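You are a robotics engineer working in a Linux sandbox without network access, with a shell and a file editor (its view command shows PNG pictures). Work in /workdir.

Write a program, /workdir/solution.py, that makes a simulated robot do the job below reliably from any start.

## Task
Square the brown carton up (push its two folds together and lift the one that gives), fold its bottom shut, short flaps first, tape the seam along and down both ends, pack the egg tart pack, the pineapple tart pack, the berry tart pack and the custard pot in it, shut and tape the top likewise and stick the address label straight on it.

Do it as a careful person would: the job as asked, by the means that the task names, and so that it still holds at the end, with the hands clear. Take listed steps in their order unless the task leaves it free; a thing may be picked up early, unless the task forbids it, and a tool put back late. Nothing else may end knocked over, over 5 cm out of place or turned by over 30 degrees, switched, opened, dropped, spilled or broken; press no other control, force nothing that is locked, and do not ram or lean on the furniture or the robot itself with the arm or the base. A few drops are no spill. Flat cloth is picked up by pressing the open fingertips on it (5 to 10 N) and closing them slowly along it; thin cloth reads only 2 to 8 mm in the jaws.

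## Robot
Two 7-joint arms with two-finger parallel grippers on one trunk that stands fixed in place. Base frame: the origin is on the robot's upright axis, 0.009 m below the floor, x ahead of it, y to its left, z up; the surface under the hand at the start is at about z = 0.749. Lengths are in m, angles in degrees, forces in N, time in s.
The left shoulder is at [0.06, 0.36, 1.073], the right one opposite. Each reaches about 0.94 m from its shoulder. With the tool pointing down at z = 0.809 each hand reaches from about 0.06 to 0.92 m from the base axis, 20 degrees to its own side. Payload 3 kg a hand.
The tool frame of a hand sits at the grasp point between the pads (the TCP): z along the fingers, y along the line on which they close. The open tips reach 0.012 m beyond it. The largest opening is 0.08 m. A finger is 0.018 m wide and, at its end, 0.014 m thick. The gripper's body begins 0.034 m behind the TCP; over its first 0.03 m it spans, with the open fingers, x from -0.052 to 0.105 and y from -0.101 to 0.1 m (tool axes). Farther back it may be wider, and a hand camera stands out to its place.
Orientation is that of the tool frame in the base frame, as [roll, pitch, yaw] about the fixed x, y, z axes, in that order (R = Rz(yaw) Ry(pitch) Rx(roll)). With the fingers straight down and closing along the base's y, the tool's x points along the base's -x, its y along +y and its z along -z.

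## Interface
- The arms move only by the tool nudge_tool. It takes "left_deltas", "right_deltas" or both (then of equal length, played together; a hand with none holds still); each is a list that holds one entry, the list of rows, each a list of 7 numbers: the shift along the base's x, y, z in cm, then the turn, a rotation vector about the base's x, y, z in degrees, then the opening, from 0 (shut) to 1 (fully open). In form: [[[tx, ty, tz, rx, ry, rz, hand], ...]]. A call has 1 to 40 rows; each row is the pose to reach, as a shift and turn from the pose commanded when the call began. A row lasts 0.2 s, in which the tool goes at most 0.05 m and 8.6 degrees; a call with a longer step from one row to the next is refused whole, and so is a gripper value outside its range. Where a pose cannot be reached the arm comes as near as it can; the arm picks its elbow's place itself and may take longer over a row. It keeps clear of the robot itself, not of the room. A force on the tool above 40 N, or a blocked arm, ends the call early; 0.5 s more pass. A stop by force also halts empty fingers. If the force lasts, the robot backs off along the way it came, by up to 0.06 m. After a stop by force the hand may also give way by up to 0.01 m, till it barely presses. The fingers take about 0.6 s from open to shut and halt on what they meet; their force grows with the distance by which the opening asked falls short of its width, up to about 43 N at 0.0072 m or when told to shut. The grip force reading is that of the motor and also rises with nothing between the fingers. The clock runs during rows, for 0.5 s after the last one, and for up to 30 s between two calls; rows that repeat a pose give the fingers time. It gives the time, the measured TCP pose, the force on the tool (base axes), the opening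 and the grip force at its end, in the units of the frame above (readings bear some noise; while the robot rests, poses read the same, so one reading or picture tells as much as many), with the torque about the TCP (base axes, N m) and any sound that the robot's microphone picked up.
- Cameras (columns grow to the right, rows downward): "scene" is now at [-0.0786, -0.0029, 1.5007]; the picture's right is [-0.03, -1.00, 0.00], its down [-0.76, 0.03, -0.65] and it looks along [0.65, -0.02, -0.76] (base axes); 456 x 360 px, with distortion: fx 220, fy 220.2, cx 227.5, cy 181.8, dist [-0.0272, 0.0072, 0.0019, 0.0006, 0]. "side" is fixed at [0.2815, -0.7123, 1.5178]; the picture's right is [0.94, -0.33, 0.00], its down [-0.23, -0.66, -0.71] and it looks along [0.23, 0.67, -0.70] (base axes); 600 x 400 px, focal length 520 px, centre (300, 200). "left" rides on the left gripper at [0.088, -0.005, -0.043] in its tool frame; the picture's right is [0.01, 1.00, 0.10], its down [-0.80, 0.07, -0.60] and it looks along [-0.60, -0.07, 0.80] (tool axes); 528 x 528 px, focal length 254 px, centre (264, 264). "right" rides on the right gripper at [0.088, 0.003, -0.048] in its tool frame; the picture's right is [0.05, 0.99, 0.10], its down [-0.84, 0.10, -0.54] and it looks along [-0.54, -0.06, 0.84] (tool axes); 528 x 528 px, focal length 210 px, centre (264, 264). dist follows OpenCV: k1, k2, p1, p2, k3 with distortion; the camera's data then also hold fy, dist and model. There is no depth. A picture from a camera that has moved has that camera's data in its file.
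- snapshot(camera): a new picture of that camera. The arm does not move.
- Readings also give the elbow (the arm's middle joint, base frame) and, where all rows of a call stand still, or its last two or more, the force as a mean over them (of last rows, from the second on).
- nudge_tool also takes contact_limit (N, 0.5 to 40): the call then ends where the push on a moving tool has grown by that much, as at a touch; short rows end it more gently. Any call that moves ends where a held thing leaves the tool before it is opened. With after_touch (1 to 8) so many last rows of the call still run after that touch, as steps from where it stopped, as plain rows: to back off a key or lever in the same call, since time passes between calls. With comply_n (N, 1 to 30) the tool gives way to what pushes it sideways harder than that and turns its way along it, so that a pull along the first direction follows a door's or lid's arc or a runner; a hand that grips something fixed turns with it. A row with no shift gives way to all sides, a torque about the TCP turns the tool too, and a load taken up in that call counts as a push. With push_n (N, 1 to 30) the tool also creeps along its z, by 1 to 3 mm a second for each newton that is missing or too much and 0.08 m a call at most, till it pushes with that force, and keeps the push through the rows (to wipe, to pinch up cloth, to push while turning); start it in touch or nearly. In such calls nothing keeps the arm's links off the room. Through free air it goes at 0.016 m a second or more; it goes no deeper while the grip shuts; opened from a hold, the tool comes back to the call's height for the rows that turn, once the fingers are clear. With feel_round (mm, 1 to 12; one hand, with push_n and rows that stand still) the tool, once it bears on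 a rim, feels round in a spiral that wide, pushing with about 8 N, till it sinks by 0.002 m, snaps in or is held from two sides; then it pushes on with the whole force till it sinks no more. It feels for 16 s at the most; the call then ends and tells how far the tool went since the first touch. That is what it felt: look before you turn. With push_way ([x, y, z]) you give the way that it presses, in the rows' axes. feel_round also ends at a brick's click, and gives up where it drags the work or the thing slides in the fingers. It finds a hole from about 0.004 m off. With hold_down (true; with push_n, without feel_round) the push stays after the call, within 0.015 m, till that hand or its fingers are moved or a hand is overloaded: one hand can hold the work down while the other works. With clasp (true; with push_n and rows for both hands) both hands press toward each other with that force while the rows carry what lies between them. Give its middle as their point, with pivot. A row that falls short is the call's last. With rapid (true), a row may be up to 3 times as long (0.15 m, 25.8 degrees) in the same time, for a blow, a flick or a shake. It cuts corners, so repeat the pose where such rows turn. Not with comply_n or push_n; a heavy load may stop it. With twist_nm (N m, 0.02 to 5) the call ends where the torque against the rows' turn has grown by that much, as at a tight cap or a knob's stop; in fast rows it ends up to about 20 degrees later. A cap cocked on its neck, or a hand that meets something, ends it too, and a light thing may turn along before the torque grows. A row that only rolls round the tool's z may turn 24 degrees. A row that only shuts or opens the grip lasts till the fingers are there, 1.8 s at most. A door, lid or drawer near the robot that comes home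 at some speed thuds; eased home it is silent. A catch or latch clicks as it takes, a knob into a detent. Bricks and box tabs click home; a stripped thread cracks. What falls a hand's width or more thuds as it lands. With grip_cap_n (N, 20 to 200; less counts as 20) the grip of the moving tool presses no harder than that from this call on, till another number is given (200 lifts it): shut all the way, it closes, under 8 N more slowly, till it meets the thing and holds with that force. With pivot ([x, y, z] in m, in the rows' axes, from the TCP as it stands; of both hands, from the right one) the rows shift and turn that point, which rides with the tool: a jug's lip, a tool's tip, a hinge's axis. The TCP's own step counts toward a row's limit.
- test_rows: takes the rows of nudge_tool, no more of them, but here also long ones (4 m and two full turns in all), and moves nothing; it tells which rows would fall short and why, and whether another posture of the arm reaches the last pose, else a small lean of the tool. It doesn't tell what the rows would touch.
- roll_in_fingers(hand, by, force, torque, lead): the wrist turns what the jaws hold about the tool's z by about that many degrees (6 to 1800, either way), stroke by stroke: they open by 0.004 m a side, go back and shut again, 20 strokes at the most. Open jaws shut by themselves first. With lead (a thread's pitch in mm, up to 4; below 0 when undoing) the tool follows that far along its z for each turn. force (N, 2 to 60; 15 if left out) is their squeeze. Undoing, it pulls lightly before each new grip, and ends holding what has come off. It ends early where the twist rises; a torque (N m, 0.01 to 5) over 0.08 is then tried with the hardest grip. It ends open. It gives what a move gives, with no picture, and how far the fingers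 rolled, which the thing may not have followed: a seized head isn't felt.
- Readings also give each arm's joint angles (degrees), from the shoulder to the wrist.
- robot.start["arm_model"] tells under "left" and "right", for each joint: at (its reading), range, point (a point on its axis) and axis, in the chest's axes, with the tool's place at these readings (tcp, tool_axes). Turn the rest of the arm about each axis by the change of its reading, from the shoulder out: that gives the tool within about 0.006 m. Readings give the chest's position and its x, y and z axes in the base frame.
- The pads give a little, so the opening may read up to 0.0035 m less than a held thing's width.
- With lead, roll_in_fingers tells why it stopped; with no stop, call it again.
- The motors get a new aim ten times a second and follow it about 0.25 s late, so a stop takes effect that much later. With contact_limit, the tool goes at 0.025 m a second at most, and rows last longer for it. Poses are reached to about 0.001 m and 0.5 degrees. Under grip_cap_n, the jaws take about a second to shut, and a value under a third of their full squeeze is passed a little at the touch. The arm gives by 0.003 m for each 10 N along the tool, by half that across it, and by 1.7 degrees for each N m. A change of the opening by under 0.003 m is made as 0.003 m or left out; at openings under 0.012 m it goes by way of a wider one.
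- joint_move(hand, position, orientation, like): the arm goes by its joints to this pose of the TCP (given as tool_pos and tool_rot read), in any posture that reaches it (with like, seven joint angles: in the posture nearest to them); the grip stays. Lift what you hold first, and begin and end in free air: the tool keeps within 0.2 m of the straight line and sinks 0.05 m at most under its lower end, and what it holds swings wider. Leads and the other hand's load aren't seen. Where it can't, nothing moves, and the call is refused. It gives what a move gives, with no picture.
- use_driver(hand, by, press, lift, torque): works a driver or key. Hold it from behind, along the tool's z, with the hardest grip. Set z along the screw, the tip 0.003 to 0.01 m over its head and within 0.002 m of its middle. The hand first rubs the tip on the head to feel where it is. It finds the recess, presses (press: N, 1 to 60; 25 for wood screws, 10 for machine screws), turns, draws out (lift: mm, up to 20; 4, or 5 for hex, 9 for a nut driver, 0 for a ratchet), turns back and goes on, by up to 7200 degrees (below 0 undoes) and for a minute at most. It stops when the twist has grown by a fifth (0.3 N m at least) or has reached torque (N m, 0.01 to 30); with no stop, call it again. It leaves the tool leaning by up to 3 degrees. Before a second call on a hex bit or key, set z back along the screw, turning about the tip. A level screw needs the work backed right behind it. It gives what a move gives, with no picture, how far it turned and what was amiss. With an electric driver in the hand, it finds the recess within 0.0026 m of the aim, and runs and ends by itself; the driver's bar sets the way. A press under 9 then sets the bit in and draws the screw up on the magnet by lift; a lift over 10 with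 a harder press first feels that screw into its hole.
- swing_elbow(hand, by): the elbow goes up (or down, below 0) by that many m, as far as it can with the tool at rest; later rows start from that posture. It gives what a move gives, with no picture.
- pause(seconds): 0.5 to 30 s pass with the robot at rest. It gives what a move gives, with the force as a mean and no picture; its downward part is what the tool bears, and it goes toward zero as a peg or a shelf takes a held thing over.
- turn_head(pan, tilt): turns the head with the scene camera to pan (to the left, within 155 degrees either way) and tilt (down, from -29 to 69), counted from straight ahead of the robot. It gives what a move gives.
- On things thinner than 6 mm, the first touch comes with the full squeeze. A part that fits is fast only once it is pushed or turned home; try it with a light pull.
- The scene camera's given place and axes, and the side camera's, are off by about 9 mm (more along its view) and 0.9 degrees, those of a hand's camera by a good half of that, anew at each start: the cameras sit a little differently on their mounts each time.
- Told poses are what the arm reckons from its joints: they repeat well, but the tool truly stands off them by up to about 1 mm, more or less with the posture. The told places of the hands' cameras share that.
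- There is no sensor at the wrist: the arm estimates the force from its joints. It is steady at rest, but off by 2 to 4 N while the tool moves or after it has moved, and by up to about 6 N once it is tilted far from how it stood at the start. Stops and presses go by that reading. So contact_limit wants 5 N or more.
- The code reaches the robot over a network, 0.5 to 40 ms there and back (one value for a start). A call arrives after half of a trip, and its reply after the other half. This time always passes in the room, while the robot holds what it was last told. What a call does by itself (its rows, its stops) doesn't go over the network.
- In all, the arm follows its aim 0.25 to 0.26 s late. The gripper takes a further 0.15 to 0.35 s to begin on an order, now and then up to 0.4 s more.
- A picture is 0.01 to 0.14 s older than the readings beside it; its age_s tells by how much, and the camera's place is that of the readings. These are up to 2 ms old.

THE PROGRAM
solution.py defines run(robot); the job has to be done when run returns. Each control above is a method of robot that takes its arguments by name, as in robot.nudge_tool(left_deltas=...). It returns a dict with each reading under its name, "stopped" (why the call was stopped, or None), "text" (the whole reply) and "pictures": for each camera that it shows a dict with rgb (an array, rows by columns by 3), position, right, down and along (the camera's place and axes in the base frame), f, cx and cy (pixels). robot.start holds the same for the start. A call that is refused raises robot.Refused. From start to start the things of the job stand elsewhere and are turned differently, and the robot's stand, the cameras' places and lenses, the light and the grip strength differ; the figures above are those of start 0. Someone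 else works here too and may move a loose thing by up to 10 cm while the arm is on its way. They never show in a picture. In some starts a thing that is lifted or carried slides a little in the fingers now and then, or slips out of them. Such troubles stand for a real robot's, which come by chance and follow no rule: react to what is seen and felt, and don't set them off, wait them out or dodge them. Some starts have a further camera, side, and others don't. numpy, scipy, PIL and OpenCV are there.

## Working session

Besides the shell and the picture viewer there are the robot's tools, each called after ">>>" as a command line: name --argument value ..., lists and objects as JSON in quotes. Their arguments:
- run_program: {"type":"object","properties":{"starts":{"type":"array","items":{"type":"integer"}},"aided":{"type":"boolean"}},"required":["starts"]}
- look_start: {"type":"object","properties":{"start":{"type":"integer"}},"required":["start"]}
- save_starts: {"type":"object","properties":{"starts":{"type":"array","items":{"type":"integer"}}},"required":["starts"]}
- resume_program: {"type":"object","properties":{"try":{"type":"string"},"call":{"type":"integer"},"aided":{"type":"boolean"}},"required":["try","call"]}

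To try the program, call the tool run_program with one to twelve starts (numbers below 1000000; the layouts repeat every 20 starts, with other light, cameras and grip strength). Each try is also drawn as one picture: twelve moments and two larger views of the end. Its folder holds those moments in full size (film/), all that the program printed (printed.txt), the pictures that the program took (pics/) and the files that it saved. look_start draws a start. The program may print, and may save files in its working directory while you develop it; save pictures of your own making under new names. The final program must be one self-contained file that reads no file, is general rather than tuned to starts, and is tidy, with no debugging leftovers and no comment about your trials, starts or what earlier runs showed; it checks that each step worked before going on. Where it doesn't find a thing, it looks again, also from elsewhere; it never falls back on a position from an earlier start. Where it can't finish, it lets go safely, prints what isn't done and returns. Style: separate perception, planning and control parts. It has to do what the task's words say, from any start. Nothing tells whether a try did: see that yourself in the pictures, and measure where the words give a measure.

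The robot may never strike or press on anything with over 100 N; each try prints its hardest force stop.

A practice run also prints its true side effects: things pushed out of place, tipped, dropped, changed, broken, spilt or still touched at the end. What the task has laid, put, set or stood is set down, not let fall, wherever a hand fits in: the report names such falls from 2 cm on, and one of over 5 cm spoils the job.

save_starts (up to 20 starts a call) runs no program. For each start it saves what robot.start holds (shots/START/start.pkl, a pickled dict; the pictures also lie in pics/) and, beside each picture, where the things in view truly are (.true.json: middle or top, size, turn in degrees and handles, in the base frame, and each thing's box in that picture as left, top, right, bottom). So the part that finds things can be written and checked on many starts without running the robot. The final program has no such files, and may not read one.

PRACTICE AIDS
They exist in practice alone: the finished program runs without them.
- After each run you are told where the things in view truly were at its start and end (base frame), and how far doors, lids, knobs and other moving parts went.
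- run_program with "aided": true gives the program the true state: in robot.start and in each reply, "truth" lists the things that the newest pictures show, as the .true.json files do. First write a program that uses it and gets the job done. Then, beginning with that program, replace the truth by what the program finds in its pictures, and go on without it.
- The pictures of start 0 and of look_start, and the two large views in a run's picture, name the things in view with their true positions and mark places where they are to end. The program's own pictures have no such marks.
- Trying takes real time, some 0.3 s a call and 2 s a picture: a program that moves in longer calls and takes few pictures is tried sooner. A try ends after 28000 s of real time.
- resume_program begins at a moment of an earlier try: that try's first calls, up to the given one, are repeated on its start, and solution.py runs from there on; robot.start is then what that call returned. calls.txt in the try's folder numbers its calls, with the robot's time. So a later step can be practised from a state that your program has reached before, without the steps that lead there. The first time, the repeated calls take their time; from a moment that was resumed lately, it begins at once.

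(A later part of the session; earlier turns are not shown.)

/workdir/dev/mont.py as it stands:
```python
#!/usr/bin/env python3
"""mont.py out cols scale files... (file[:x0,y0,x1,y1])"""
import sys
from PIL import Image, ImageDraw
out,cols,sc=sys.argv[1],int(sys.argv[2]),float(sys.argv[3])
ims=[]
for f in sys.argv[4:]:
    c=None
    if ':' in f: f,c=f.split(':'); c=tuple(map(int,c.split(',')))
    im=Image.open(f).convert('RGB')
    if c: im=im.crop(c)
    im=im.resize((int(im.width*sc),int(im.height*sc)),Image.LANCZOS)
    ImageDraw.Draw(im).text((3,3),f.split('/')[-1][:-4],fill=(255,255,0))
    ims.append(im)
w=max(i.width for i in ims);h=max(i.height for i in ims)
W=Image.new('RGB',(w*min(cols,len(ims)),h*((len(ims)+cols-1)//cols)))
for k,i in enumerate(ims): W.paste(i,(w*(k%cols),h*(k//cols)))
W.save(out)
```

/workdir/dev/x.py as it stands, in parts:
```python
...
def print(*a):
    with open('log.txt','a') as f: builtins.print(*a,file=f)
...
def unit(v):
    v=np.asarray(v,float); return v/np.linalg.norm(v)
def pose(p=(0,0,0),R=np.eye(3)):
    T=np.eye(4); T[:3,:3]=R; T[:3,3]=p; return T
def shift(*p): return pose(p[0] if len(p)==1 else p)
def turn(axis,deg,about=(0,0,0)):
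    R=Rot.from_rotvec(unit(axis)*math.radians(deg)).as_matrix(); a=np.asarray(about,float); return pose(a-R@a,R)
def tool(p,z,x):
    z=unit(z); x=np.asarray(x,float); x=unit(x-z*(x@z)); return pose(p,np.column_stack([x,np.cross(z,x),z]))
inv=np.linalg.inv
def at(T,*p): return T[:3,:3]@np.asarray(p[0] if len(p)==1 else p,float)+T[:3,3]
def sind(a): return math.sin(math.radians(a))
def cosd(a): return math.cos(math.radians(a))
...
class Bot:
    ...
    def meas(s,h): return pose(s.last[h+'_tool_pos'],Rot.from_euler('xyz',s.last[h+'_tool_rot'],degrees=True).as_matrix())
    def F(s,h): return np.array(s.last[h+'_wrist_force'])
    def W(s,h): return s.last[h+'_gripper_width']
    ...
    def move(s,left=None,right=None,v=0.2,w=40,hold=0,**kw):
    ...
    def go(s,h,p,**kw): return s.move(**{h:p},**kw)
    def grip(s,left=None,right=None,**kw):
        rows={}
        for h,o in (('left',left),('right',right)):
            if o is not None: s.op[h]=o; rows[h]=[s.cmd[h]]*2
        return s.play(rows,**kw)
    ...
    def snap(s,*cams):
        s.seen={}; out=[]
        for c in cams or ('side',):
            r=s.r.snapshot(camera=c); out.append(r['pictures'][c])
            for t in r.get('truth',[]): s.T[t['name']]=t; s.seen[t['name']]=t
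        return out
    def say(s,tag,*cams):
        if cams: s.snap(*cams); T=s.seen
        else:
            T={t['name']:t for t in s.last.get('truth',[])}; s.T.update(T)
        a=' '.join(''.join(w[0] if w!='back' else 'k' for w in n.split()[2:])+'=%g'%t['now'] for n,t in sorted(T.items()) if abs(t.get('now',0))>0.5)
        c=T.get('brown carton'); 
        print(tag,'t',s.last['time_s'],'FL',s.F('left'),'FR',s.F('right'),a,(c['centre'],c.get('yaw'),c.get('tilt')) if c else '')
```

View /workdir/v/a.png

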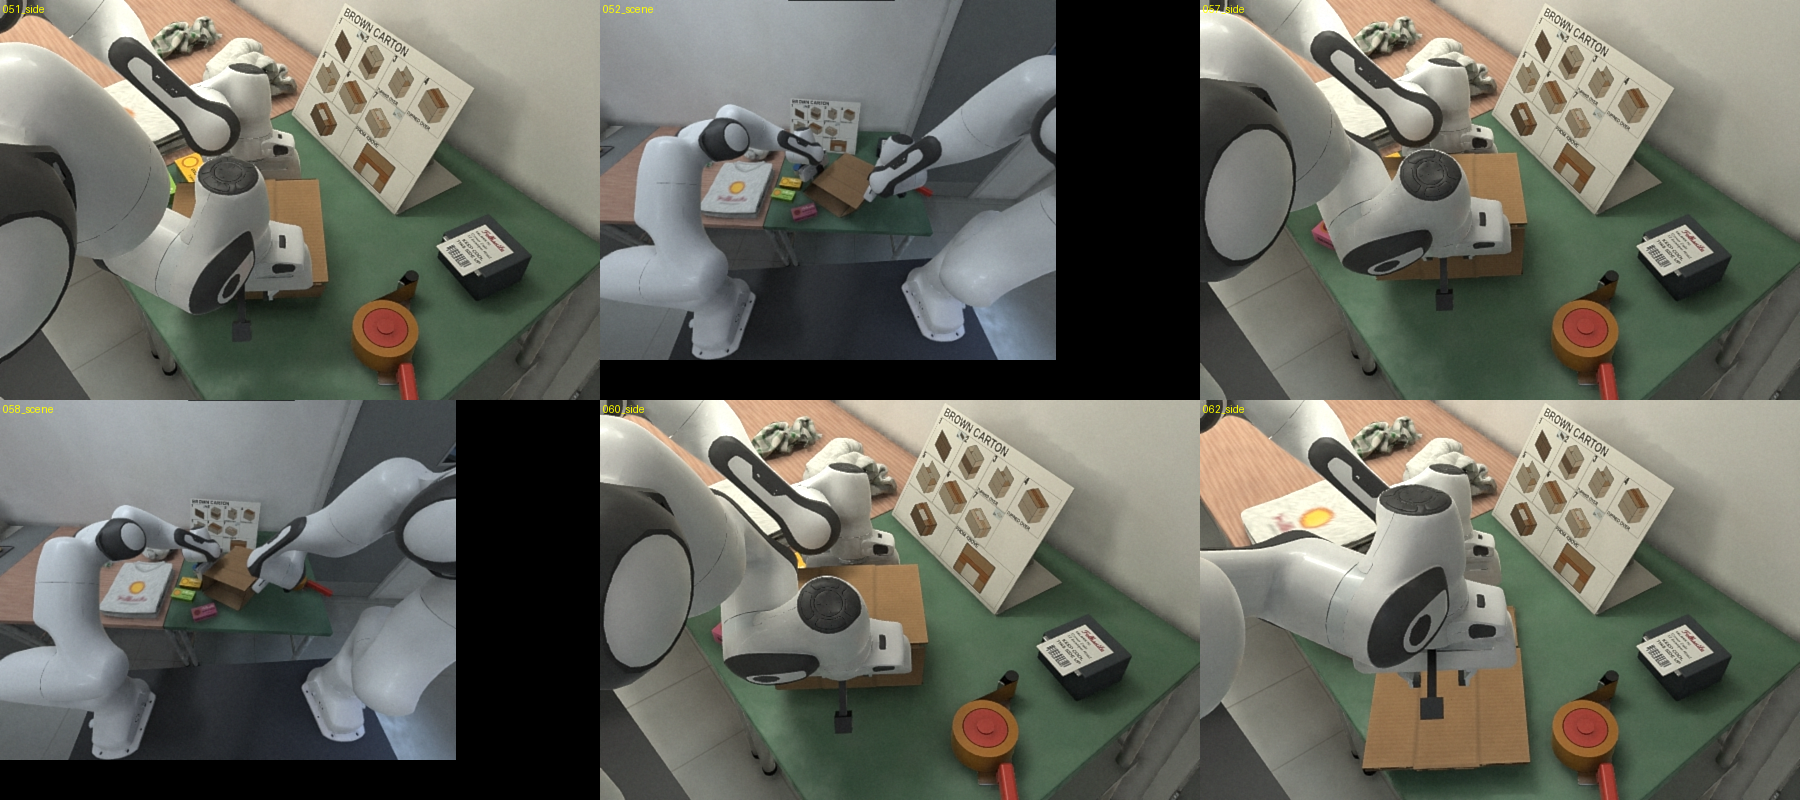

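```bash
cd /workdir
cat > solution.py <<'EOF'
import sys; sys.path.insert(0,'/workdir/dev')
from x import *
def look(target,direction,dist,up=Z):
    Rc=tool([0.088,0,-0.045],[-0.57,-0.06,0.82],[-0.82,0.08,-0.57])
    return tool(np.array(target)-unit(direction)*dist,direction,up)@inv(Rc)
def run(robot):
    b=Bot(robot); c=b.T['brown carton']; z0=c['foot_top_z'][0]
    b.move(right=tool([0.45,-0.33,1.0],-Z,-X)); b.snap('right')
    g=b.T['red tape gun']; G=pose([*g['centre'][:2],z0+0.029])@turn(Z,g['yaw'])
    H=tool([-0.045,-0.018,0],-Z,-X)
    b.op['right']=0.05
    b.go('right',[G@shift(0,0,0.06)@H,G@H],v=0.1); b.grip(right=0); b.say(('grip',b.W('right'),b.last['right_grip_force']))
    b.go('right',shift(0,0,0.2)@G@H,v=0.1,hold=3); b.say('lift','right'); print(b.T['red tape gun'],b.last['right_ft_torque'])
    def gun(x,z,el,y=-0.1): return shift(x,y,z0+z+0.0125)@turn(Y,el)@turn(X,90)@shift(-0.141,0.05,0)@H
    b.move(look([0.47,-0.1,z0+0.03],[0,-1,-0.6],0.2,-Z),gun(0.55,0.05,45),hold=3); b.say('ready','left','right','side'); print(b.T['red tape gun'],b.last['right_ft_torque'],b.last['right_joint angles'])
    def st(tag,*c):
        b.say(tag,*c); print('      ',b.last['right_ft_torque'],b.W('right'),b.meas('right')[:3,3]-b.cmd['right'][:3,3],b.T['red tape gun']['centre'])
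    for z in (0.02,0.015,0.012,0.009,0.006,0.003):
        b.go('right',gun(0.55,z,45),v=0.05,hold=2); st(z)
    st('pressed','left')
    for x in (0.54,0.52,0.48,0.44):
        b.go('right',gun(x,z,45),v=0.05,hold=2); st(x)
    st('rolled','left','side')
    for z in (0.02,0.04):
        b.go('right',gun(0.43,z,45),v=0.05,hold=2); st(z,'left')
    for el in (70,90,110,130,150):
        b.go('right',gun(0.42,z,el),v=0.05,hold=2); st(el,'left')
    b.go('right',gun(0.40,0.08,el),v=0.05,hold=2); st(el,'left')
    b.go('right',gun(0.40,0.15,70),v=0.1,hold=2); st(el,'left','side')
EOF
```

```text
(no output)
```

>>> run_program --starts '[4]' --aided true

```text
start 4: the program ran to its end; ended at 47 s after 42 calls; force stops 1, the hardest at 52 N; side effects: order carton left is still touched; tape gun is still touched; picture: runs/008_start4/film.png
truly, at the start (base frame, m): brown carton middle [0.45, 0.073, 0.744], turned -92.0 degrees; egg tart pack middle [0.281, 0.254, 0.759], turned 102.0 degrees; brown carton inside top [0.405, 0.074, 0.825], turned -92.0 degrees; pineapple tart pack middle [0.394, 0.292, 0.759], turned 51.0 degrees; berry tart pack middle [0.653, 0.063, 0.759], turned -141.0 degrees; custard pot middle [0.586, 0.25, 0.77], turned -138.0 degrees; address label middle [0.822, -0.248, 0.817], turned -107.0 degrees; brown carton back wall middle [0.445, -0.087, 0.753], turned to 178.0 degrees (shut 90.0, open 0.0); brown carton back top flap middle [0.536, -0.09, 0.753], turned to 0.0 degrees (shut 90.0, open 0.0); brown carton right wall middle [0.443, -0.127, 0.746], turned to 2.0 degrees (shut 90.0, open 0.0); brown carton back bottom flap middle [0.353, -0.084, 0.753], turned to 0.0 degrees (shut 90.0, open 0.0);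 brown carton right bottom flap middle [0.356, -0.124, 0.746], turned to -0.0 degrees (shut 90.0, open 0.0); brown carton front top flap middle [0.541, 0.07, 0.744], turned to 0.0 degrees (shut 90.0, open 0.0); brown carton left top flap middle [0.539, 0.11, 0.75], turned to 0.0 degrees (shut 90.0, open 0.0); brown carton left wall middle [0.451, 0.113, 0.75], turned to 2.0 degrees (shut 90.0, open 0.0); folded white t-shirt middle [0.446, 0.533, 0.791], turned -87.0 degrees
truly, at the end (base frame, m): egg tart pack middle [0.281, 0.254, 0.759], turned 102.0 degrees; brown carton inside top [0.403, 0.061, 0.825], turned -90.0 degrees; pineapple tart pack middle [0.394, 0.292, 0.759], turned 51.0 degrees; berry tart pack middle [0.653, 0.063, 0.759], turned -141.0 degrees; custard pot middle [0.586, 0.25, 0.77], turned -138.0 degrees; address label middle [0.822, -0.248, 0.817], turned -107.0 degrees; red tape gun middle [0.397, -0.085, 1.056], turned 44.0 degrees; brown carton front top flap middle [0.538, 0.06, 0.744], turned to 0.1 degrees (shut 90.0, open 0.0); brown carton left wall middle [0.447, 0.101, 0.75], turned to 2.0 degrees (shut 90.0, open 0.0); brown carton left top flap middle [0.535, 0.1, 0.75], turned to 0.2 degrees (shut 90.0, open 0.0); brown carton front bottom flap middle [0.356, 0.061, 0.744], turned to 0.0 degrees (shut 90.0, open 0.0); brown carton back wall middle [0.447, -0.099, 0.753], turned to 178.0 degrees (shut 90.0, open 0.0); brown carton left bottom flap middle [0.36, 0.101, 0.75], turned to 0.0 degrees (shut 90.0, open 0.0); brown carton back top flap middle [0.538, -0.1, 0.753], turned to 0.5 degrees (shut 90.0, open 0.0); brown carton right wall middle [0.446, -0.14, 0.746], turned to 2.0 degrees (shut 90.0, open 0.0); brown carton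 back bottom flap middle [0.355, -0.099, 0.753], turned to 0.0 degrees (shut 90.0, open 0.0)
truly, parts that move: brown carton back wall turns from 90 (shut) to 0 (open) degrees: 178 at the start, 178 to 178 on the way, 178 at the end; brown carton back top flap turns from 90 (shut) to 0 (open) degrees: 0 at the start, 0 to 0.5 on the way, 0.5 at the end; brown carton right wall turns from 90 (shut) to 0 (open) degrees: 2 at the start, 2 to 2 on the way, 2 at the end; brown carton back bottom flap turns from 90 (shut) to 0 (open) degrees: 0 at the start, 0 to 0 on the way, 0 at the end; brown carton right bottom flap turns from 90 (shut) to 0 (open) degrees: -0 at the start, -0 to -0 on the way, -0 at the end; brown carton front top flap turns from 90 (shut) to 0 (open) degrees: 0 at the start, 0 to 0.1 on the way, 0.1 at the end; brown carton left top flap turns from 90 (shut) to 0 (open) degrees: 0 at the start, 0 to 0.2 on the way, 0.2 at the end; brown carton left wall turns from 90 (shut) to 0 (open) degrees: 2 at the start, 2 to 2 on the way, 2 at the end
```

```bash
cd /workdir; P=$(dev/last); cat $P/log.txt | sed 's/kw=178//;s/lw=2//;s/rw=2//' | cut -c1-260; dev/mont.py v/a.png 5 0.72 $(ls $P/pics/*.png | tail -n +6 )
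```

```text
('grip', 0.022, 19.7) t 6.3 FL [ 0.8 -2.2  2.3] FR [ 1.  -1.   0.5]   ([0.45, 0.073, 0.744], -92.0, 0)
lift t 9.4 FL [ 0.  -1.4  2.7] FR [ 1.4 -2.3 -3. ]    ([0.45, 0.073, 0.744], -92.0, 0)
{'name': 'red tape gun', 'centre': [0.499, -0.307, 0.956], 'size': [0.307, 0.125, 0.058], 'yaw': 5.0, 'tilt': 18, 'foot_top_z': [0.88, 1.032], 'handles': [[0.413, -0.332, 0.985]]} [0.19, 0.24, -0.12]
   ! stopped stopped in row 16 (left hand): the force on the tool passed its limit at 52 N (the readings are from after the stop); the commanded pose is now the measured one
ready t 13.2 FL [ 1.4 -0.9  4.9] FR [ 0.8 -0.2  1.2]    
{'name': 'red tape gun', 'centre': [0.485, -0.09, 0.941], 'size': [0.307, 0.125, 0.058], 'yaw': 24.0, 'tilt': 100, 'foot_top_z': [0.788, 1.094], 'handles': [[0.409, -0.119, 0.991]]} [-0.58, 0.13, 0.33] [32.1, 9.9, -23.9, 148.4, 97.4, 88.4, -23.1]
0.02 t 15.0 FL [ 0.3 -2.4  9.4] FR [ 1.8 -1.8 -0.1]    
       [-0.36, 0.0, 0.29] 0.022 [ 0.0003 -0.0009  0.0001] [0.484, -0.085, 0.91]
0.015 t 16.2 FL [ 0.4 -2.3  9.4] FR [ 1.5 -1.9 -0.6]    
       [-0.34, 0.02, 0.33] 0.022 [-0.     -0.0004 -0.    ] [0.484, -0.085, 0.905]
0.012 t 17.3 FL [ 0.5 -2.5  9.3] FR [ 0.8 -1.8 -0.3]    
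       [-0.27, 0.02, 0.3] 0.022 [-0.     -0.0003 -0.0005] [0.484, -0.085, 0.902]
0.009 t 18.5 FL [ 0.4 -2.4  9.5] FR [ 0.9 -1.6  2.8]    
       [-0.21, -0.2, 0.39] 0.022 [-0.0002 -0.0004  0.0006] [0.484, -0.085, 0.9]
0.006 t 19.6 FL [ 0.6 -2.5  9.3] FR [ 0.2 -1.8  7.4]    
       [-0.22, -0.6, 0.18] 0.022 [ 0.0006 -0.0002  0.0009] [0.485, -0.085, 0.898]
0.003 t 20.7 FL [ 0.6 -2.4  9.2] FR [-0.1 -1.6  9.4]    
       [-0.15, -0.86, 0.14] 0.022 [ 0.001  -0.0004  0.0026] [0.485, -0.085, 0.897]
pressed t 20.7 FL [ 0.6 -2.4  9.2] FR [-0.1 -1.6  9.4]    
       [-0.15, -0.86, 0.14] 0.022 [ 0.001  -0.0004  0.0026] [0.485, -0.085, 0.897]
0.54 t 21.9 FL [ 0.5 -2.4  9.4] FR [ 2.4 -1.4  8. ]    
       [-0.13, -0.9, 0.29] 0.0221 [ 0.0011 -0.0004  0.0015] [0.476, -0.085, 0.897]
0.52 t 23.2 FL [ 0.5 -2.5  9.3] FR [ 1.9 -3.4  8. ]    
       [-0.16, -0.92, 0.26] 0.0222 [ 0.0007 -0.0005  0.0017] [0.456, -0.085, 0.897]
0.48 t 25.0 FL [ 0.6 -2.4  9.3] FR [ 1.3 -1.6  8.5]   
       [-0.22, -0.79, 0.06] 0.0224 [-0.     -0.0005  0.0011] [0.415, -0.085, 0.897]
0.44 t 26.7 FL [ 0.6 -2.2  9.3] FR [ 2.5 -2.4  8. ]   
       [-0.13, -0.78, 0.19] 0.0224 [-0.0001 -0.0006  0.0009] [0.375, -0.085, 0.897]
rolled t 26.7 FL [ 0.6 -2.2  9.3] FR [ 2.5 -2.4  8. ]    
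       [-0.13, -0.78, 0.19] 0.0224 [-0.0001 -0.0006  0.0009] [0.375, -0.085, 0.897]
0.02 t 28.1 FL [ 0.7 -2.7  9.4] FR [ 1.8 -3.2 -0.1]    
       [-0.34, 0.21, 0.26] 0.022 [ 0.0002 -0.0001 -0.0007] [0.364, -0.085, 0.909]
0.04 t 29.5 FL [ 0.4 -2.4  9.4] FR [ 1.  -3.9 -0.5]    
       [-0.35, -0.06, 0.13] 0.022 [-0.0003 -0.0004 -0.0002] [0.364, -0.085, 0.93]
70 t 32.1 FL [ 0.3 -2.5  9.4] FR [ 0.8 -2.4 -0.1]    
       [-0.43, -0.09, 0.1] 0.022 [ 0.0002 -0.0001 -0.0001] [0.418, -0.085, 0.945]
90 t 34.5 FL [ 0.6 -2.7  8.8] FR [ 0.7 -3.6  1.9]    
       [-0.6, -0.19, 0.22] 0.022 [-0.0002 -0.0004 -0.0003] [0.469, -0.085, 0.936]
110 t 36.8 FL [ 0.  -3.9  9. ] FR [ 2.5 -3.4  0.3]    
       [-0.48, -0.24, 0.36] 0.022 [ 0.0005  0.0001 -0.0005] [0.516, -0.085, 0.911]
130 t 39.2 FL [ 0.5 -2.2  8.9] FR [ 0.5 -2.4  0.5]    
       [-0.45, -0.26, 0.17] 0.022 [ 0.0002 -0.0007 -0.0004] [0.549, -0.085, 0.871]
   ! off right [ 0.0068 -0.0013  0.0115] 0.9662367505983656 [22.7, 42.5, -18.5, 114.3, 104.0, 98.0, 87.0]
150 t 41.6 FL [ 0.4 -3.2  8.8] FR [11.  -3.8 27. ]    
       [-0.43, 0.25, 0.28] 0.0224 [0. 0. 0.] [0.574, -0.086, 0.835]
   ! off right [-0.0068  0.001  -0.0119] 0.957268242608752 [24.5, 35.9, -18.9, 121.9, 102.2, 95.5, 84.8]
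150 t 43.4 FL [ 0.  -2.9  9.2] FR [ 1.9 -2.2 -0.7]    
       [-0.32, -0.45, 0.31] 0.022 [0. 0. 0.] [0.542, -0.084, 0.851]
150 t 47.3 FL [ 1.9 -2.1  9.5] FR [ 1.7 -1.7 -0.3]    
       [-0.33, 0.08, 0.25] 0.022 [ 0.0002 -0.0002  0.0002] [0.397, -0.085, 1.056]
```

View /workdir/v/a.png

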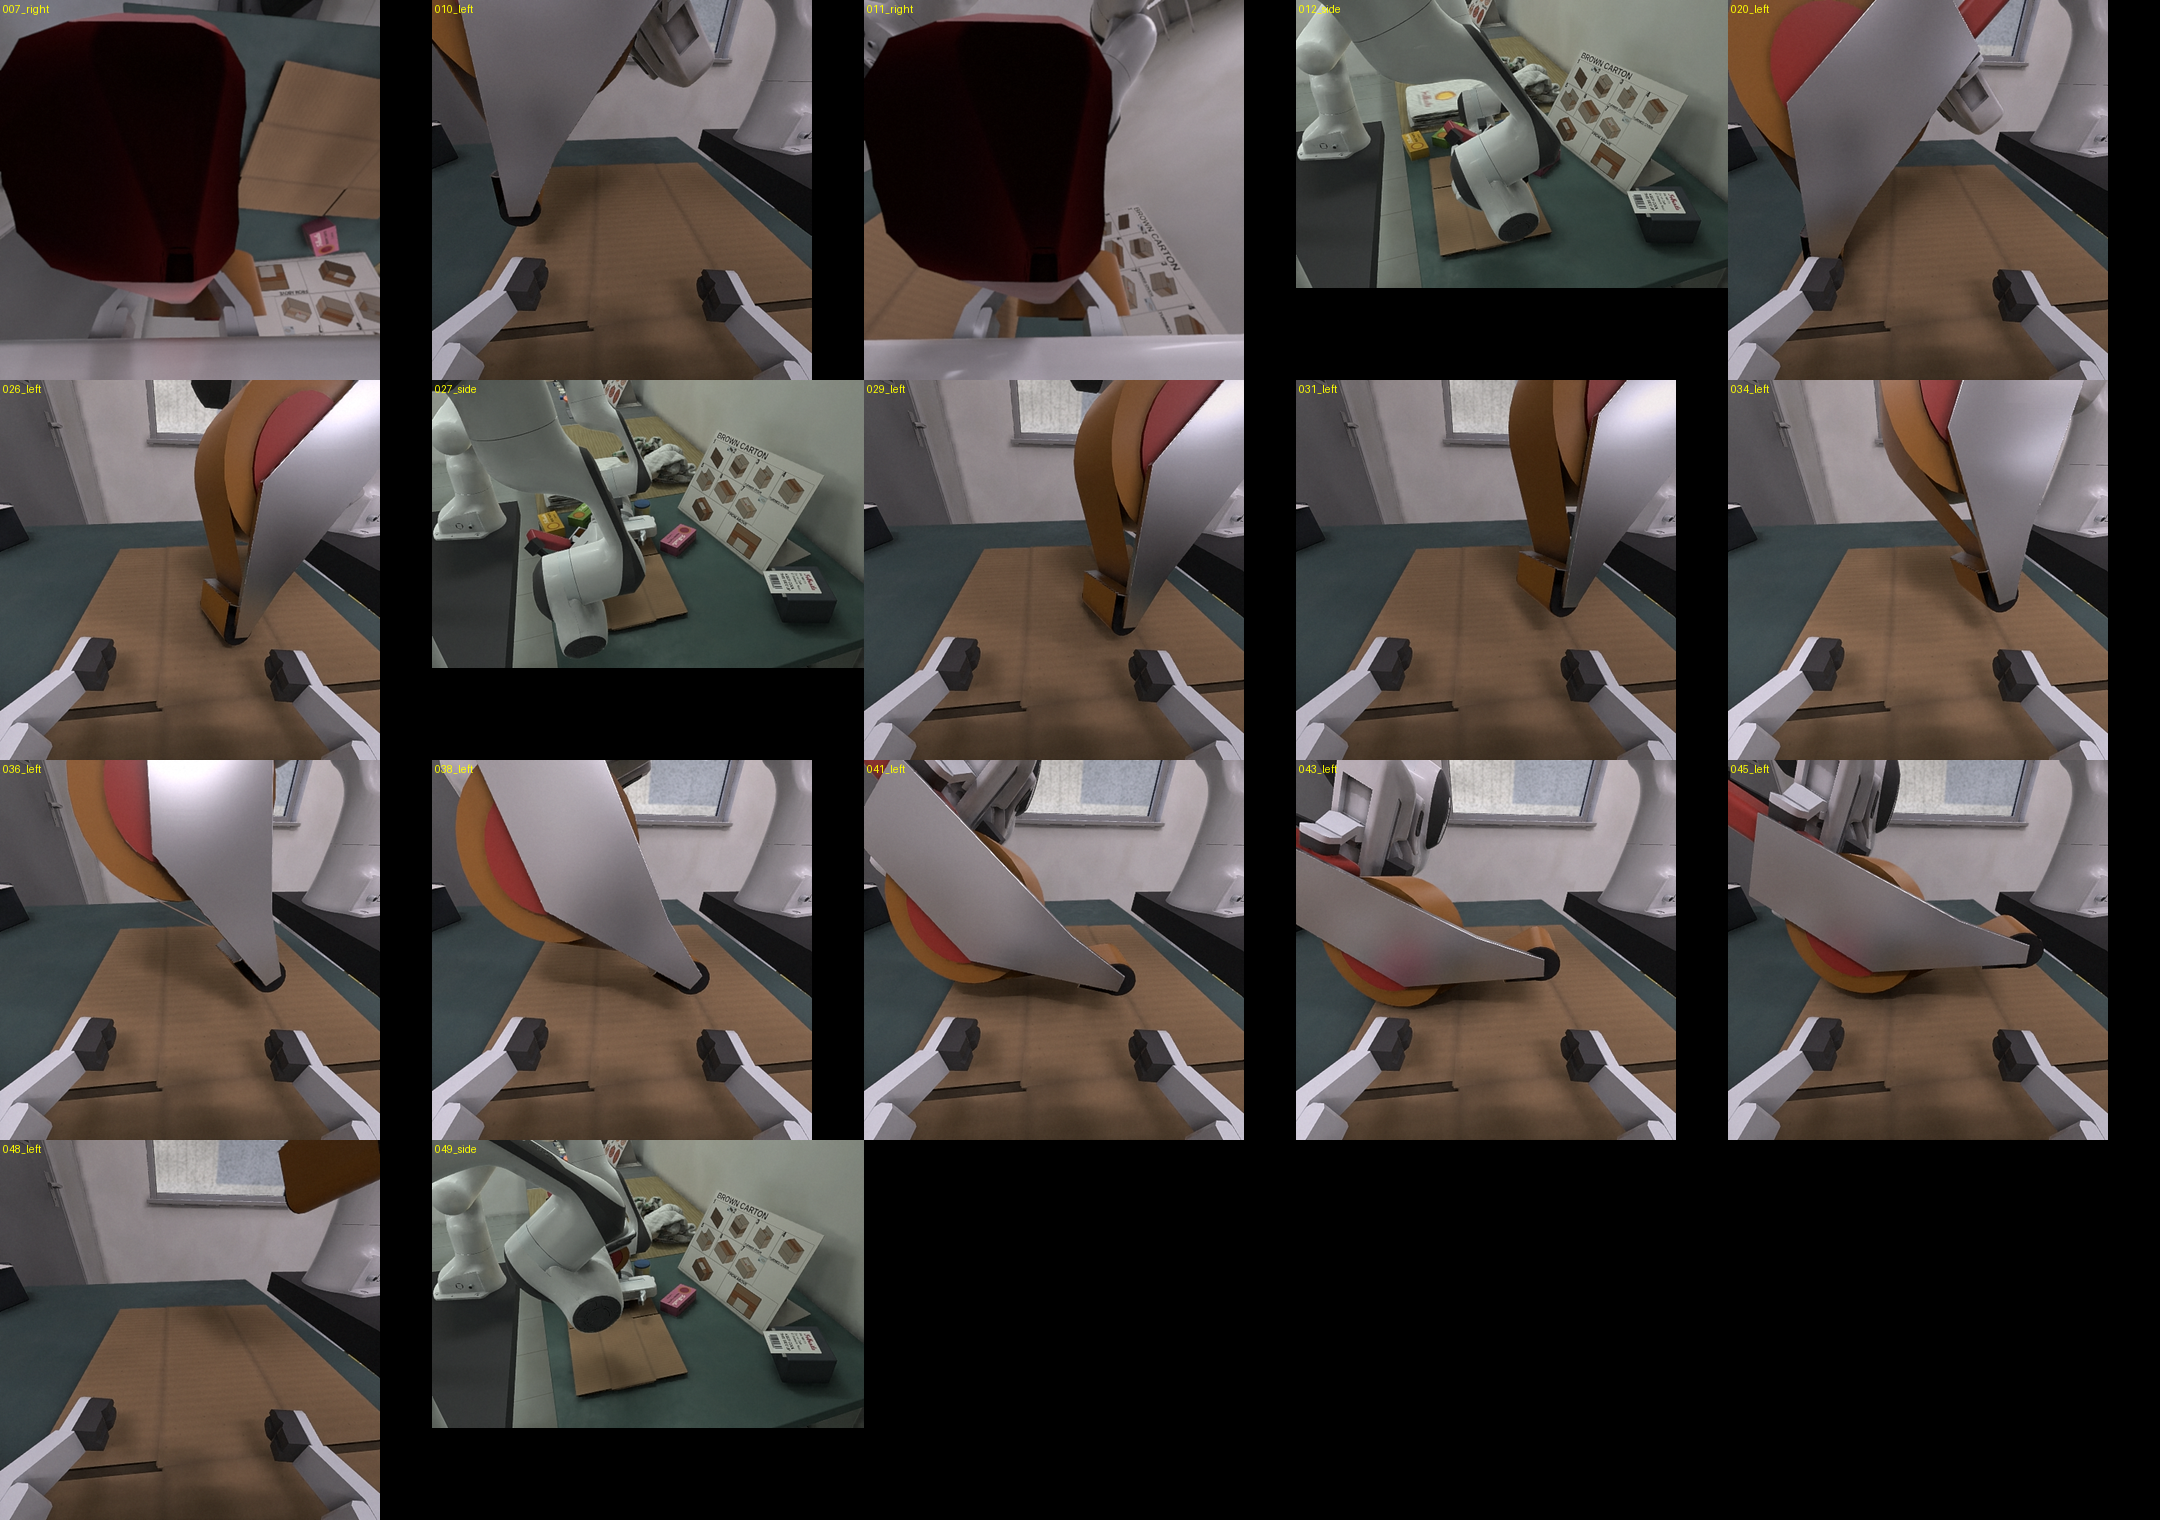

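```bash
cd /workdir; cat >> dev/x.py <<'EOF'
def look(target,direction,dist,up=Z):
    Rc=tool([0.088,0,-0.045],[-0.57,-0.06,0.82],[-0.82,0.08,-0.57])
    return tool(np.array(target)-unit(direction)*dist,direction,up)@inv(Rc)
EOF
cat > solution.py <<'EOF'
import sys; sys.path.insert(0,'/workdir/dev')
from x import *
def run(robot):
    b=Bot(robot); c=b.T['brown carton']; z0=c['foot_top_z'][0]
    b.move(right=tool([0.45,-0.33,1.0],-Z,-X)); b.snap('right')
    b.move(right=[tool([0.45,-0.33,1.0],-Z,-Y),tool([0.45,-0.33,0.95],-Z,X)])
    g=b.T['red tape gun']; G=pose([*g['centre'][:2],z0+0.029])@turn(Z,g['yaw'])
    H=shift(-0.048,-0.018,0)@turn(Y,-28)@tool([0,0,0],-Z,X)
    b.op['right']=0.05
    def st(tag,*c):
        b.snap(*c) if c else b.T.update({t['name']:t for t in b.last['truth']})
        g=b.T['red tape gun']; print(tag,b.F('right'),b.last['right_ft_torque'],b.W('right'),b.last['right_grip_force'],g['centre'],g['yaw'],g['tilt'])
    b.go('right',[G@shift(0,0,0.06)@H,G@shift(0,0,0.015)@H],v=0.1)
    b.go('right',G@shift(0,0,-0.008)@H,contact_limit=6); H=inv(G)@b.meas('right'); print(H); st('down','right','side')
    b.grip(right=0); st('grip'); b.last=robot.pause(seconds=1); st('grip')
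    b.go('right',shift(0,0,0.2)@G@H,v=0.1,hold=3); st('lift','right')
    def gun(x,z,el,y=-0.1): return shift(x,y,z0+z+0.0125)@turn(Y,el)@turn(X,90)@shift(-0.141,0.05,0)@H
    b.move(look([0.47,-0.1,z0+0.03],[0,-1,-0.7],0.22,-Z),gun(0.55,0.05,55),hold=3); st('ready','left','right'); print(b.last['right_joint angles'])
    for z in (0.02,0.015,0.012,0.009,0.006,0.003,0):
        b.go('right',gun(0.55,z,55),v=0.05,hold=2); st(z)
        if b.F('right')[2]>10: break
    st('pressed','left')
    for x in (0.54,0.52,0.48,0.44):
        b.go('right',gun(x,z,55),v=0.05,hold=2); st(x)
    st('rolled','left')
    for z in (0.03,):
        b.go('right',gun(0.43,z,55),v=0.05,hold=2); st(z,'left')
    for el in (90,110,130):
        b.go('right',gun(0.42,z,el),v=0.05,hold=2); st(el,'left')
    b.go('right',gun(0.40,0.08,el),v=0.05,hold=2); st(el,'left')
EOF
```

```text
(no output)
```

>>> run_program --starts '[4]' --aided true

```text
start 4: the program ran to its end; ended at 45 s after 35 calls; force stops 0; side effects: tape gun is still touched; picture: runs/009_start4/film.png
truly, at the start (base frame, m): brown carton middle [0.45, 0.073, 0.744], turned -92.0 degrees; egg tart pack middle [0.281, 0.254, 0.759], turned 102.0 degrees; brown carton inside top [0.405, 0.074, 0.825], turned -92.0 degrees; pineapple tart pack middle [0.394, 0.292, 0.759], turned 51.0 degrees; berry tart pack middle [0.653, 0.063, 0.759], turned -141.0 degrees; custard pot middle [0.586, 0.25, 0.77], turned -138.0 degrees; address label middle [0.822, -0.248, 0.817], turned -107.0 degrees; brown carton back wall middle [0.445, -0.087, 0.753], turned to 178.0 degrees (shut 90.0, open 0.0); brown carton back top flap middle [0.536, -0.09, 0.753], turned to 0.0 degrees (shut 90.0, open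 0.0); brown carton right wall middle [0.443, -0.127, 0.746], turned to 2.0 degrees (shut 90.0, open 0.0); brown carton back bottom flap middle [0.353, -0.084, 0.753], turned to 0.0 degrees (shut 90.0, open 0.0); brown carton right bottom flap middle [0.356, -0.124, 0.746], turned to -0.0 degrees (shut 90.0, open 0.0); brown carton front top flap middle [0.541, 0.07, 0.744], turned to 0.0 degrees (shut 90.0, open 0.0); brown carton left top flap middle [0.539, 0.11, 0.75], turned to 0.0 degrees (shut 90.0, open 0.0); brown carton left wall middle [0.451, 0.113, 0.75], turned to 2.0 degrees (shut 90.0, open 0.0); folded white t-shirt middle [0.446, 0.533, 0.791], turned -87.0 degrees
truly, at the end (base frame, m): egg tart pack middle [0.281, 0.254, 0.759], turned 102.0 degrees; brown carton inside top [0.405, 0.074, 0.825], turned -92.0 degrees; pineapple tart pack middle [0.394, 0.292, 0.759], turned 51.0 degrees; berry tart pack middle [0.653, 0.063, 0.759], turned -141.0 degrees; custard pot middle [0.586, 0.25, 0.77], turned -138.0 degrees; address label middle [0.822, -0.248, 0.817], turned -107.0 degrees; red tape gun middle [0.527, -0.105, 0.909], turned -167.0 degrees; brown carton left wall middle [0.451, 0.113, 0.75], turned to 2.0 degrees (shut 90.0, open 0.0); brown carton front top flap middle [0.541, 0.07, 0.744], turned to -0.0 degrees (shut 90.0, open 0.0); brown carton left top flap middle [0.539, 0.11, 0.75], turned to 0.0 degrees (shut 90.0, open 0.0); brown carton front bottom flap middle [0.359, 0.076, 0.744], turned to -0.0 degrees (shut 90.0, open 0.0); brown carton back wall middle [0.445, -0.087, 0.753], turned to 178.0 degrees (shut 90.0, open 0.0); brown carton left bottom flap middle [0.364, 0.116, 0.75], turned to 0.0 degrees (shut 90.0,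 open 0.0); brown carton back top flap middle [0.536, -0.09, 0.753], turned to 0.4 degrees (shut 90.0, open 0.0); brown carton back bottom flap middle [0.353, -0.084, 0.753], turned to 0.0 degrees (shut 90.0, open 0.0); carton leaflet middle [0.865, 0.087, 0.875], turned -76.0 degrees
truly, parts that move: brown carton back wall turns from 90 (shut) to 0 (open) degrees: 178 at the start, 178 to 178 on the way, 178 at the end; brown carton back top flap turns from 90 (shut) to 0 (open) degrees: 0 at the start, 0 to 0.4 on the way, 0.4 at the end; brown carton right wall turns from 90 (shut) to 0 (open) degrees: 2 at the start, 2 to 2 on the way, 2 at the end; brown carton back bottom flap turns from 90 (shut) to 0 (open) degrees: 0 at the start, 0 to 0 on the way, 0 at the end; brown carton right bottom flap turns from 90 (shut) to 0 (open) degrees: -0 at the start, -0 to -0 on the way, -0 at the end; brown carton front top flap turns from 90 (shut) to 0 (open) degrees: 0 at the start, 0 to 0 on the way, -0 at the end; brown carton left top flap turns from 90 (shut) to 0 (open) degrees: 0 at the start, 0 to 0 on the way, 0 at the end; brown carton left wall turns from 90 (shut) to 0 (open) degrees: 2 at the start, 2 to 2 on the way, 2 at the end
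```

```bash
cd /workdir; P=$(dev/last); cat $P/log.txt | cut -c1-260; dev/mont.py v/a.png 4 0.72 $(ls $P/pics/*.png | tail -n +6 )
```

```text
   ! stopped stopped in row 1 (right hand): the force on the tool changed by as much as was asked; the commanded pose now lies on the row's line, as far along as the tool got
[[ 0.8846  0.0016  0.4664 -0.0486]
 [ 0.     -1.      0.0035 -0.0182]
 [ 0.4664 -0.0031 -0.8846 -0.0066]
 [ 0.      0.      0.      1.    ]]
down [ 2.9 -1.8  4.7] [0.21, 0.47, -0.05] 0.0501 0.1 [0.501, -0.306, 0.774] 5.0 6
grip [ 0.7 -1.3  5.5] [-0.02, 0.53, -0.01] 0.022 20.0 [0.502, -0.306, 0.775] 5.0 6
grip [ 0.6 -1.4  5.5] [0.02, 0.52, 0.02] 0.022 19.7 [0.502, -0.306, 0.775] 5.0 6
lift [ 1.7 -1.2 -4.2] [-0.04, 0.46, 0.02] 0.022 19.9 [0.502, -0.307, 0.974] 5.0 6
ready [ 1.4 -2.  -0.3] [-0.04, 0.21, 0.09] 0.022 19.7 [0.51, -0.103, 0.947] -10.0 85
[110.4, -63.2, -100.1, 160.0, -19.7, -14.9, -101.9]
0.02 [ 1.2 -1.7  1.2] [-0.34, 0.33, 0.43] 0.022 19.7 [0.51, -0.103, 0.917] -10.0 85
0.015 [ 0.6 -1.8  1.3] [-0.3, 0.29, 0.19] 0.022 20.3 [0.51, -0.103, 0.912] -10.0 85
0.012 [ 0.7 -1.3  2.6] [-0.36, 0.26, 0.16] 0.022 19.8 [0.51, -0.103, 0.91] -10.0 85
0.009 [ 0.4 -1.4  7.5] [-0.41, -0.19, 0.12] 0.022 20.2 [0.511, -0.104, 0.909] -10.0 85
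0.006 [-0.4 -1.7 11.7] [-0.44, -0.38, 0.29] 0.0221 19.7 [0.511, -0.104, 0.908] -10.0 85
pressed [-0.4 -1.7 11.7] [-0.44, -0.38, 0.29] 0.0221 19.7 [0.511, -0.104, 0.908] -10.0 85
0.54 [ 2.2 -2.5  7.5] [-0.24, -0.46, 0.18] 0.0222 20.4 [0.502, -0.104, 0.908] -11.0 85
0.52 [ 2.3 -1.6  7.7] [-0.23, -0.61, 0.25] 0.0222 20.0 [0.482, -0.104, 0.908] -11.0 85
0.48 [ 2.9 -2.6  6.7] [-0.22, -0.47, 0.39] 0.0224 20.2 [0.442, -0.105, 0.908] -11.0 84
   ! {'right hand out of reach, approached as far as the arm can': 'row 4 (row 4: joint 4, 6 at its end (1 is at the shoulder); short by 0.009 m and 0.0 degrees)'}
0.44 [ 2.4 -3.7  8.7] [-0.43, -0.56, 0.34] 0.0224 20.0 [0.41, -0.104, 0.908] -11.0 84
rolled [ 2.4 -3.7  8.7] [-0.43, -0.56, 0.34] 0.0224 20.0 [0.41, -0.104, 0.908] -11.0 84
   ! {'right hand out of reach, approached as far as the arm can': "row 1 (row 1: the arm would meet the robot's body; short by 0.009 m and 0.0 degrees)"}
   ! off right [ 0.0193 -0.0002 -0.0224] 1.3233987099571713 [115.1, -61.3, -110.1, 174.0, -22.3, -33.2, -107.7]
0.03 [ 2.8 -3.7  7.8] [-0.42, -0.47, 0.38] 0.0224 19.9 [0.41, -0.104, 0.908] -11.0 84
90 [-0.3 -3.3 -2.7] [0.27, -0.13, 0.17] 0.022 19.8 [0.468, -0.105, 0.924] -97.0 81
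110 [ 1.1 -1.8 -0.9] [-0.05, -0.21, 0.16] 0.022 19.9 [0.513, -0.105, 0.899] -157.0 82
130 [ 0.2 -1.9  0.6] [-0.23, -0.51, 0.05] 0.022 20.2 [0.547, -0.105, 0.859] -167.0 83
130 [ 2.3 -1.9 -2.2] [0.08, -0.32, 0.26] 0.022 19.8 [0.527, -0.105, 0.909] -167.0 83
```

View /workdir/v/a.png

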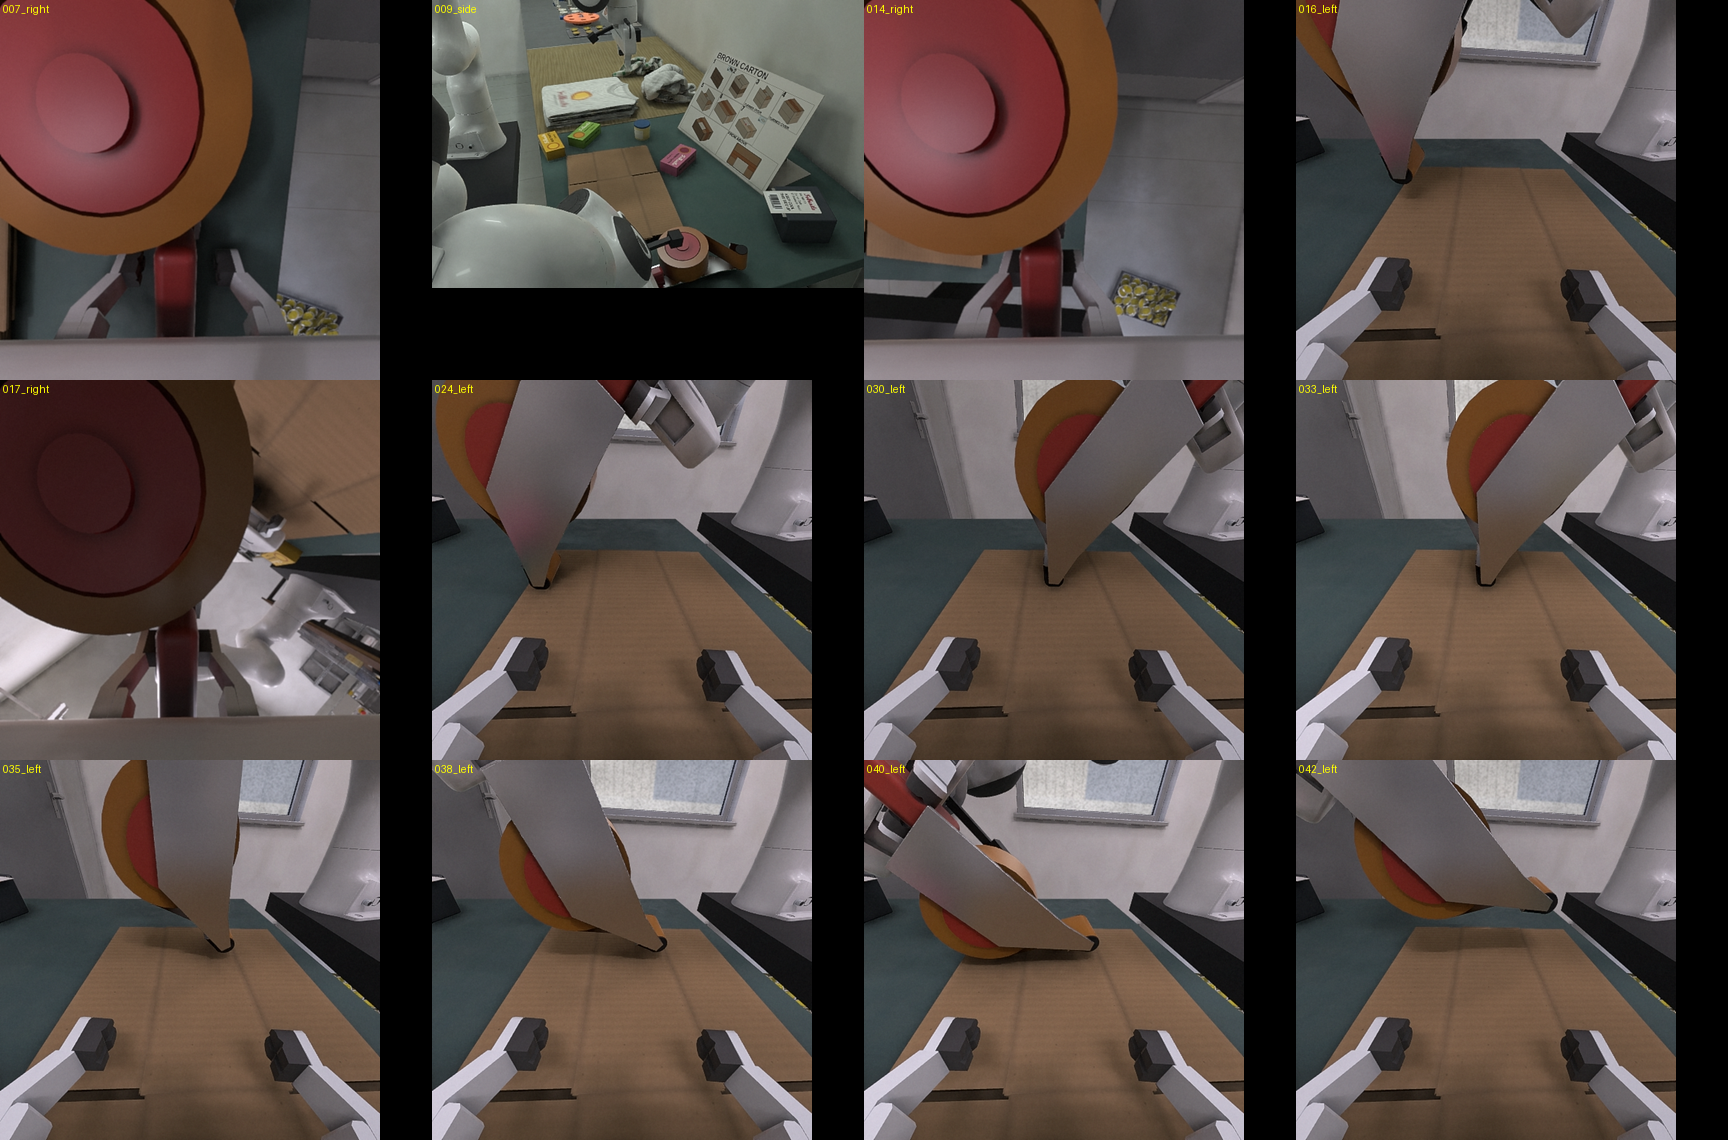

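```bash
cd /workdir
cat > solution.py <<'EOF'
import sys; sys.path.insert(0,'/workdir/dev')
from x import *
def run(robot):
    b=Bot(robot); c=b.T['brown carton']
    C=pose([*c['centre'][:2],c['foot_top_z'][0]])@turn(Z,c['yaw'])
    def L(u,z,lean): return C@shift(u,0,z)@turn(Y,-lean)@tool([0,0,0],-Z,-X)@shift(0.009,0,-0.012)
    def R(u,z,lean,d=0.007): return C@shift(u,0,z)@turn(Y,lean)@tool([0,0,0],-Z,X)@shift(0.009,0,-0.012+d)
    b.op={'left':0.05,'right':0.05}
    b.move(L(-0.135,0.15,0),R(0.29,0.15,0))
    b.move(L(-0.13,0.003,3),R(0.284,0.010,-3),v=0.1)
    sq=0.016
    b.move(L(-0.120+sq/2,0.003,3),R(0.28-sq/2,0.01,-3),v=0.02,hold=1); b.say('sq')
    b.move(right=R(0.28-sq/2,0.03,-3),v=0.03,hold=1); b.say('dz')
    def poses(a,press=0,slide=None):
        s=sq*np.interp(a,[15,40],[1,0]); sl=0.12*(1-cosd(min(a,80))) if slide is None else slide
        r=0.16-press; t=np.interp(a,[0,90],[0,0.004])
        return L(-0.12+sl+s/2-t,0.003,np.interp(a,[45,75],[3,18])),R(0.12+sl-s/2+r*cosd(a)+t,0.004+r*sind(a)+t,np.interp(a,[10,90,130],[-3,-35,-50]))
    for a in (15,20,30,45,60,70,80,85,90):
        b.move(*poses(a,0.003*(a>=80)),v=0.05,hold=1); b.say(a)
    b.say(a,'side','scene')
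    b.go('left',shift(-0.03*C[:3,0])@b.cmd['left'],v=0.05); b.say('left off')
    b.go('left',shift(-0.1*C[:3,0]+0.2*Z)@b.cmd['left']); b.say('left off')
    b.go('left',look(at(C,0,-0.13,0.08),[0.3,-1,-1],0.45,-Z))
    for top in (110,130,150):
        for a in range(100,top+1,10):
            b.move(right=poses(a,0.003)[1],v=0.05,hold=1); b.say(a)
        b.say(a,'scene')
        for a in range(top-10,89,-10):
            b.move(right=poses(a,0.002)[1],v=0.05,hold=1); b.say(('back',a))
    b.go('right',shift(0.03*C[:3,0]+0.03*Z)@b.cmd['right'],v=0.03); b.say('off','side','scene')
    b.last=robot.pause(seconds=10); b.say('later')
EOF
```

```text
(no output)
```

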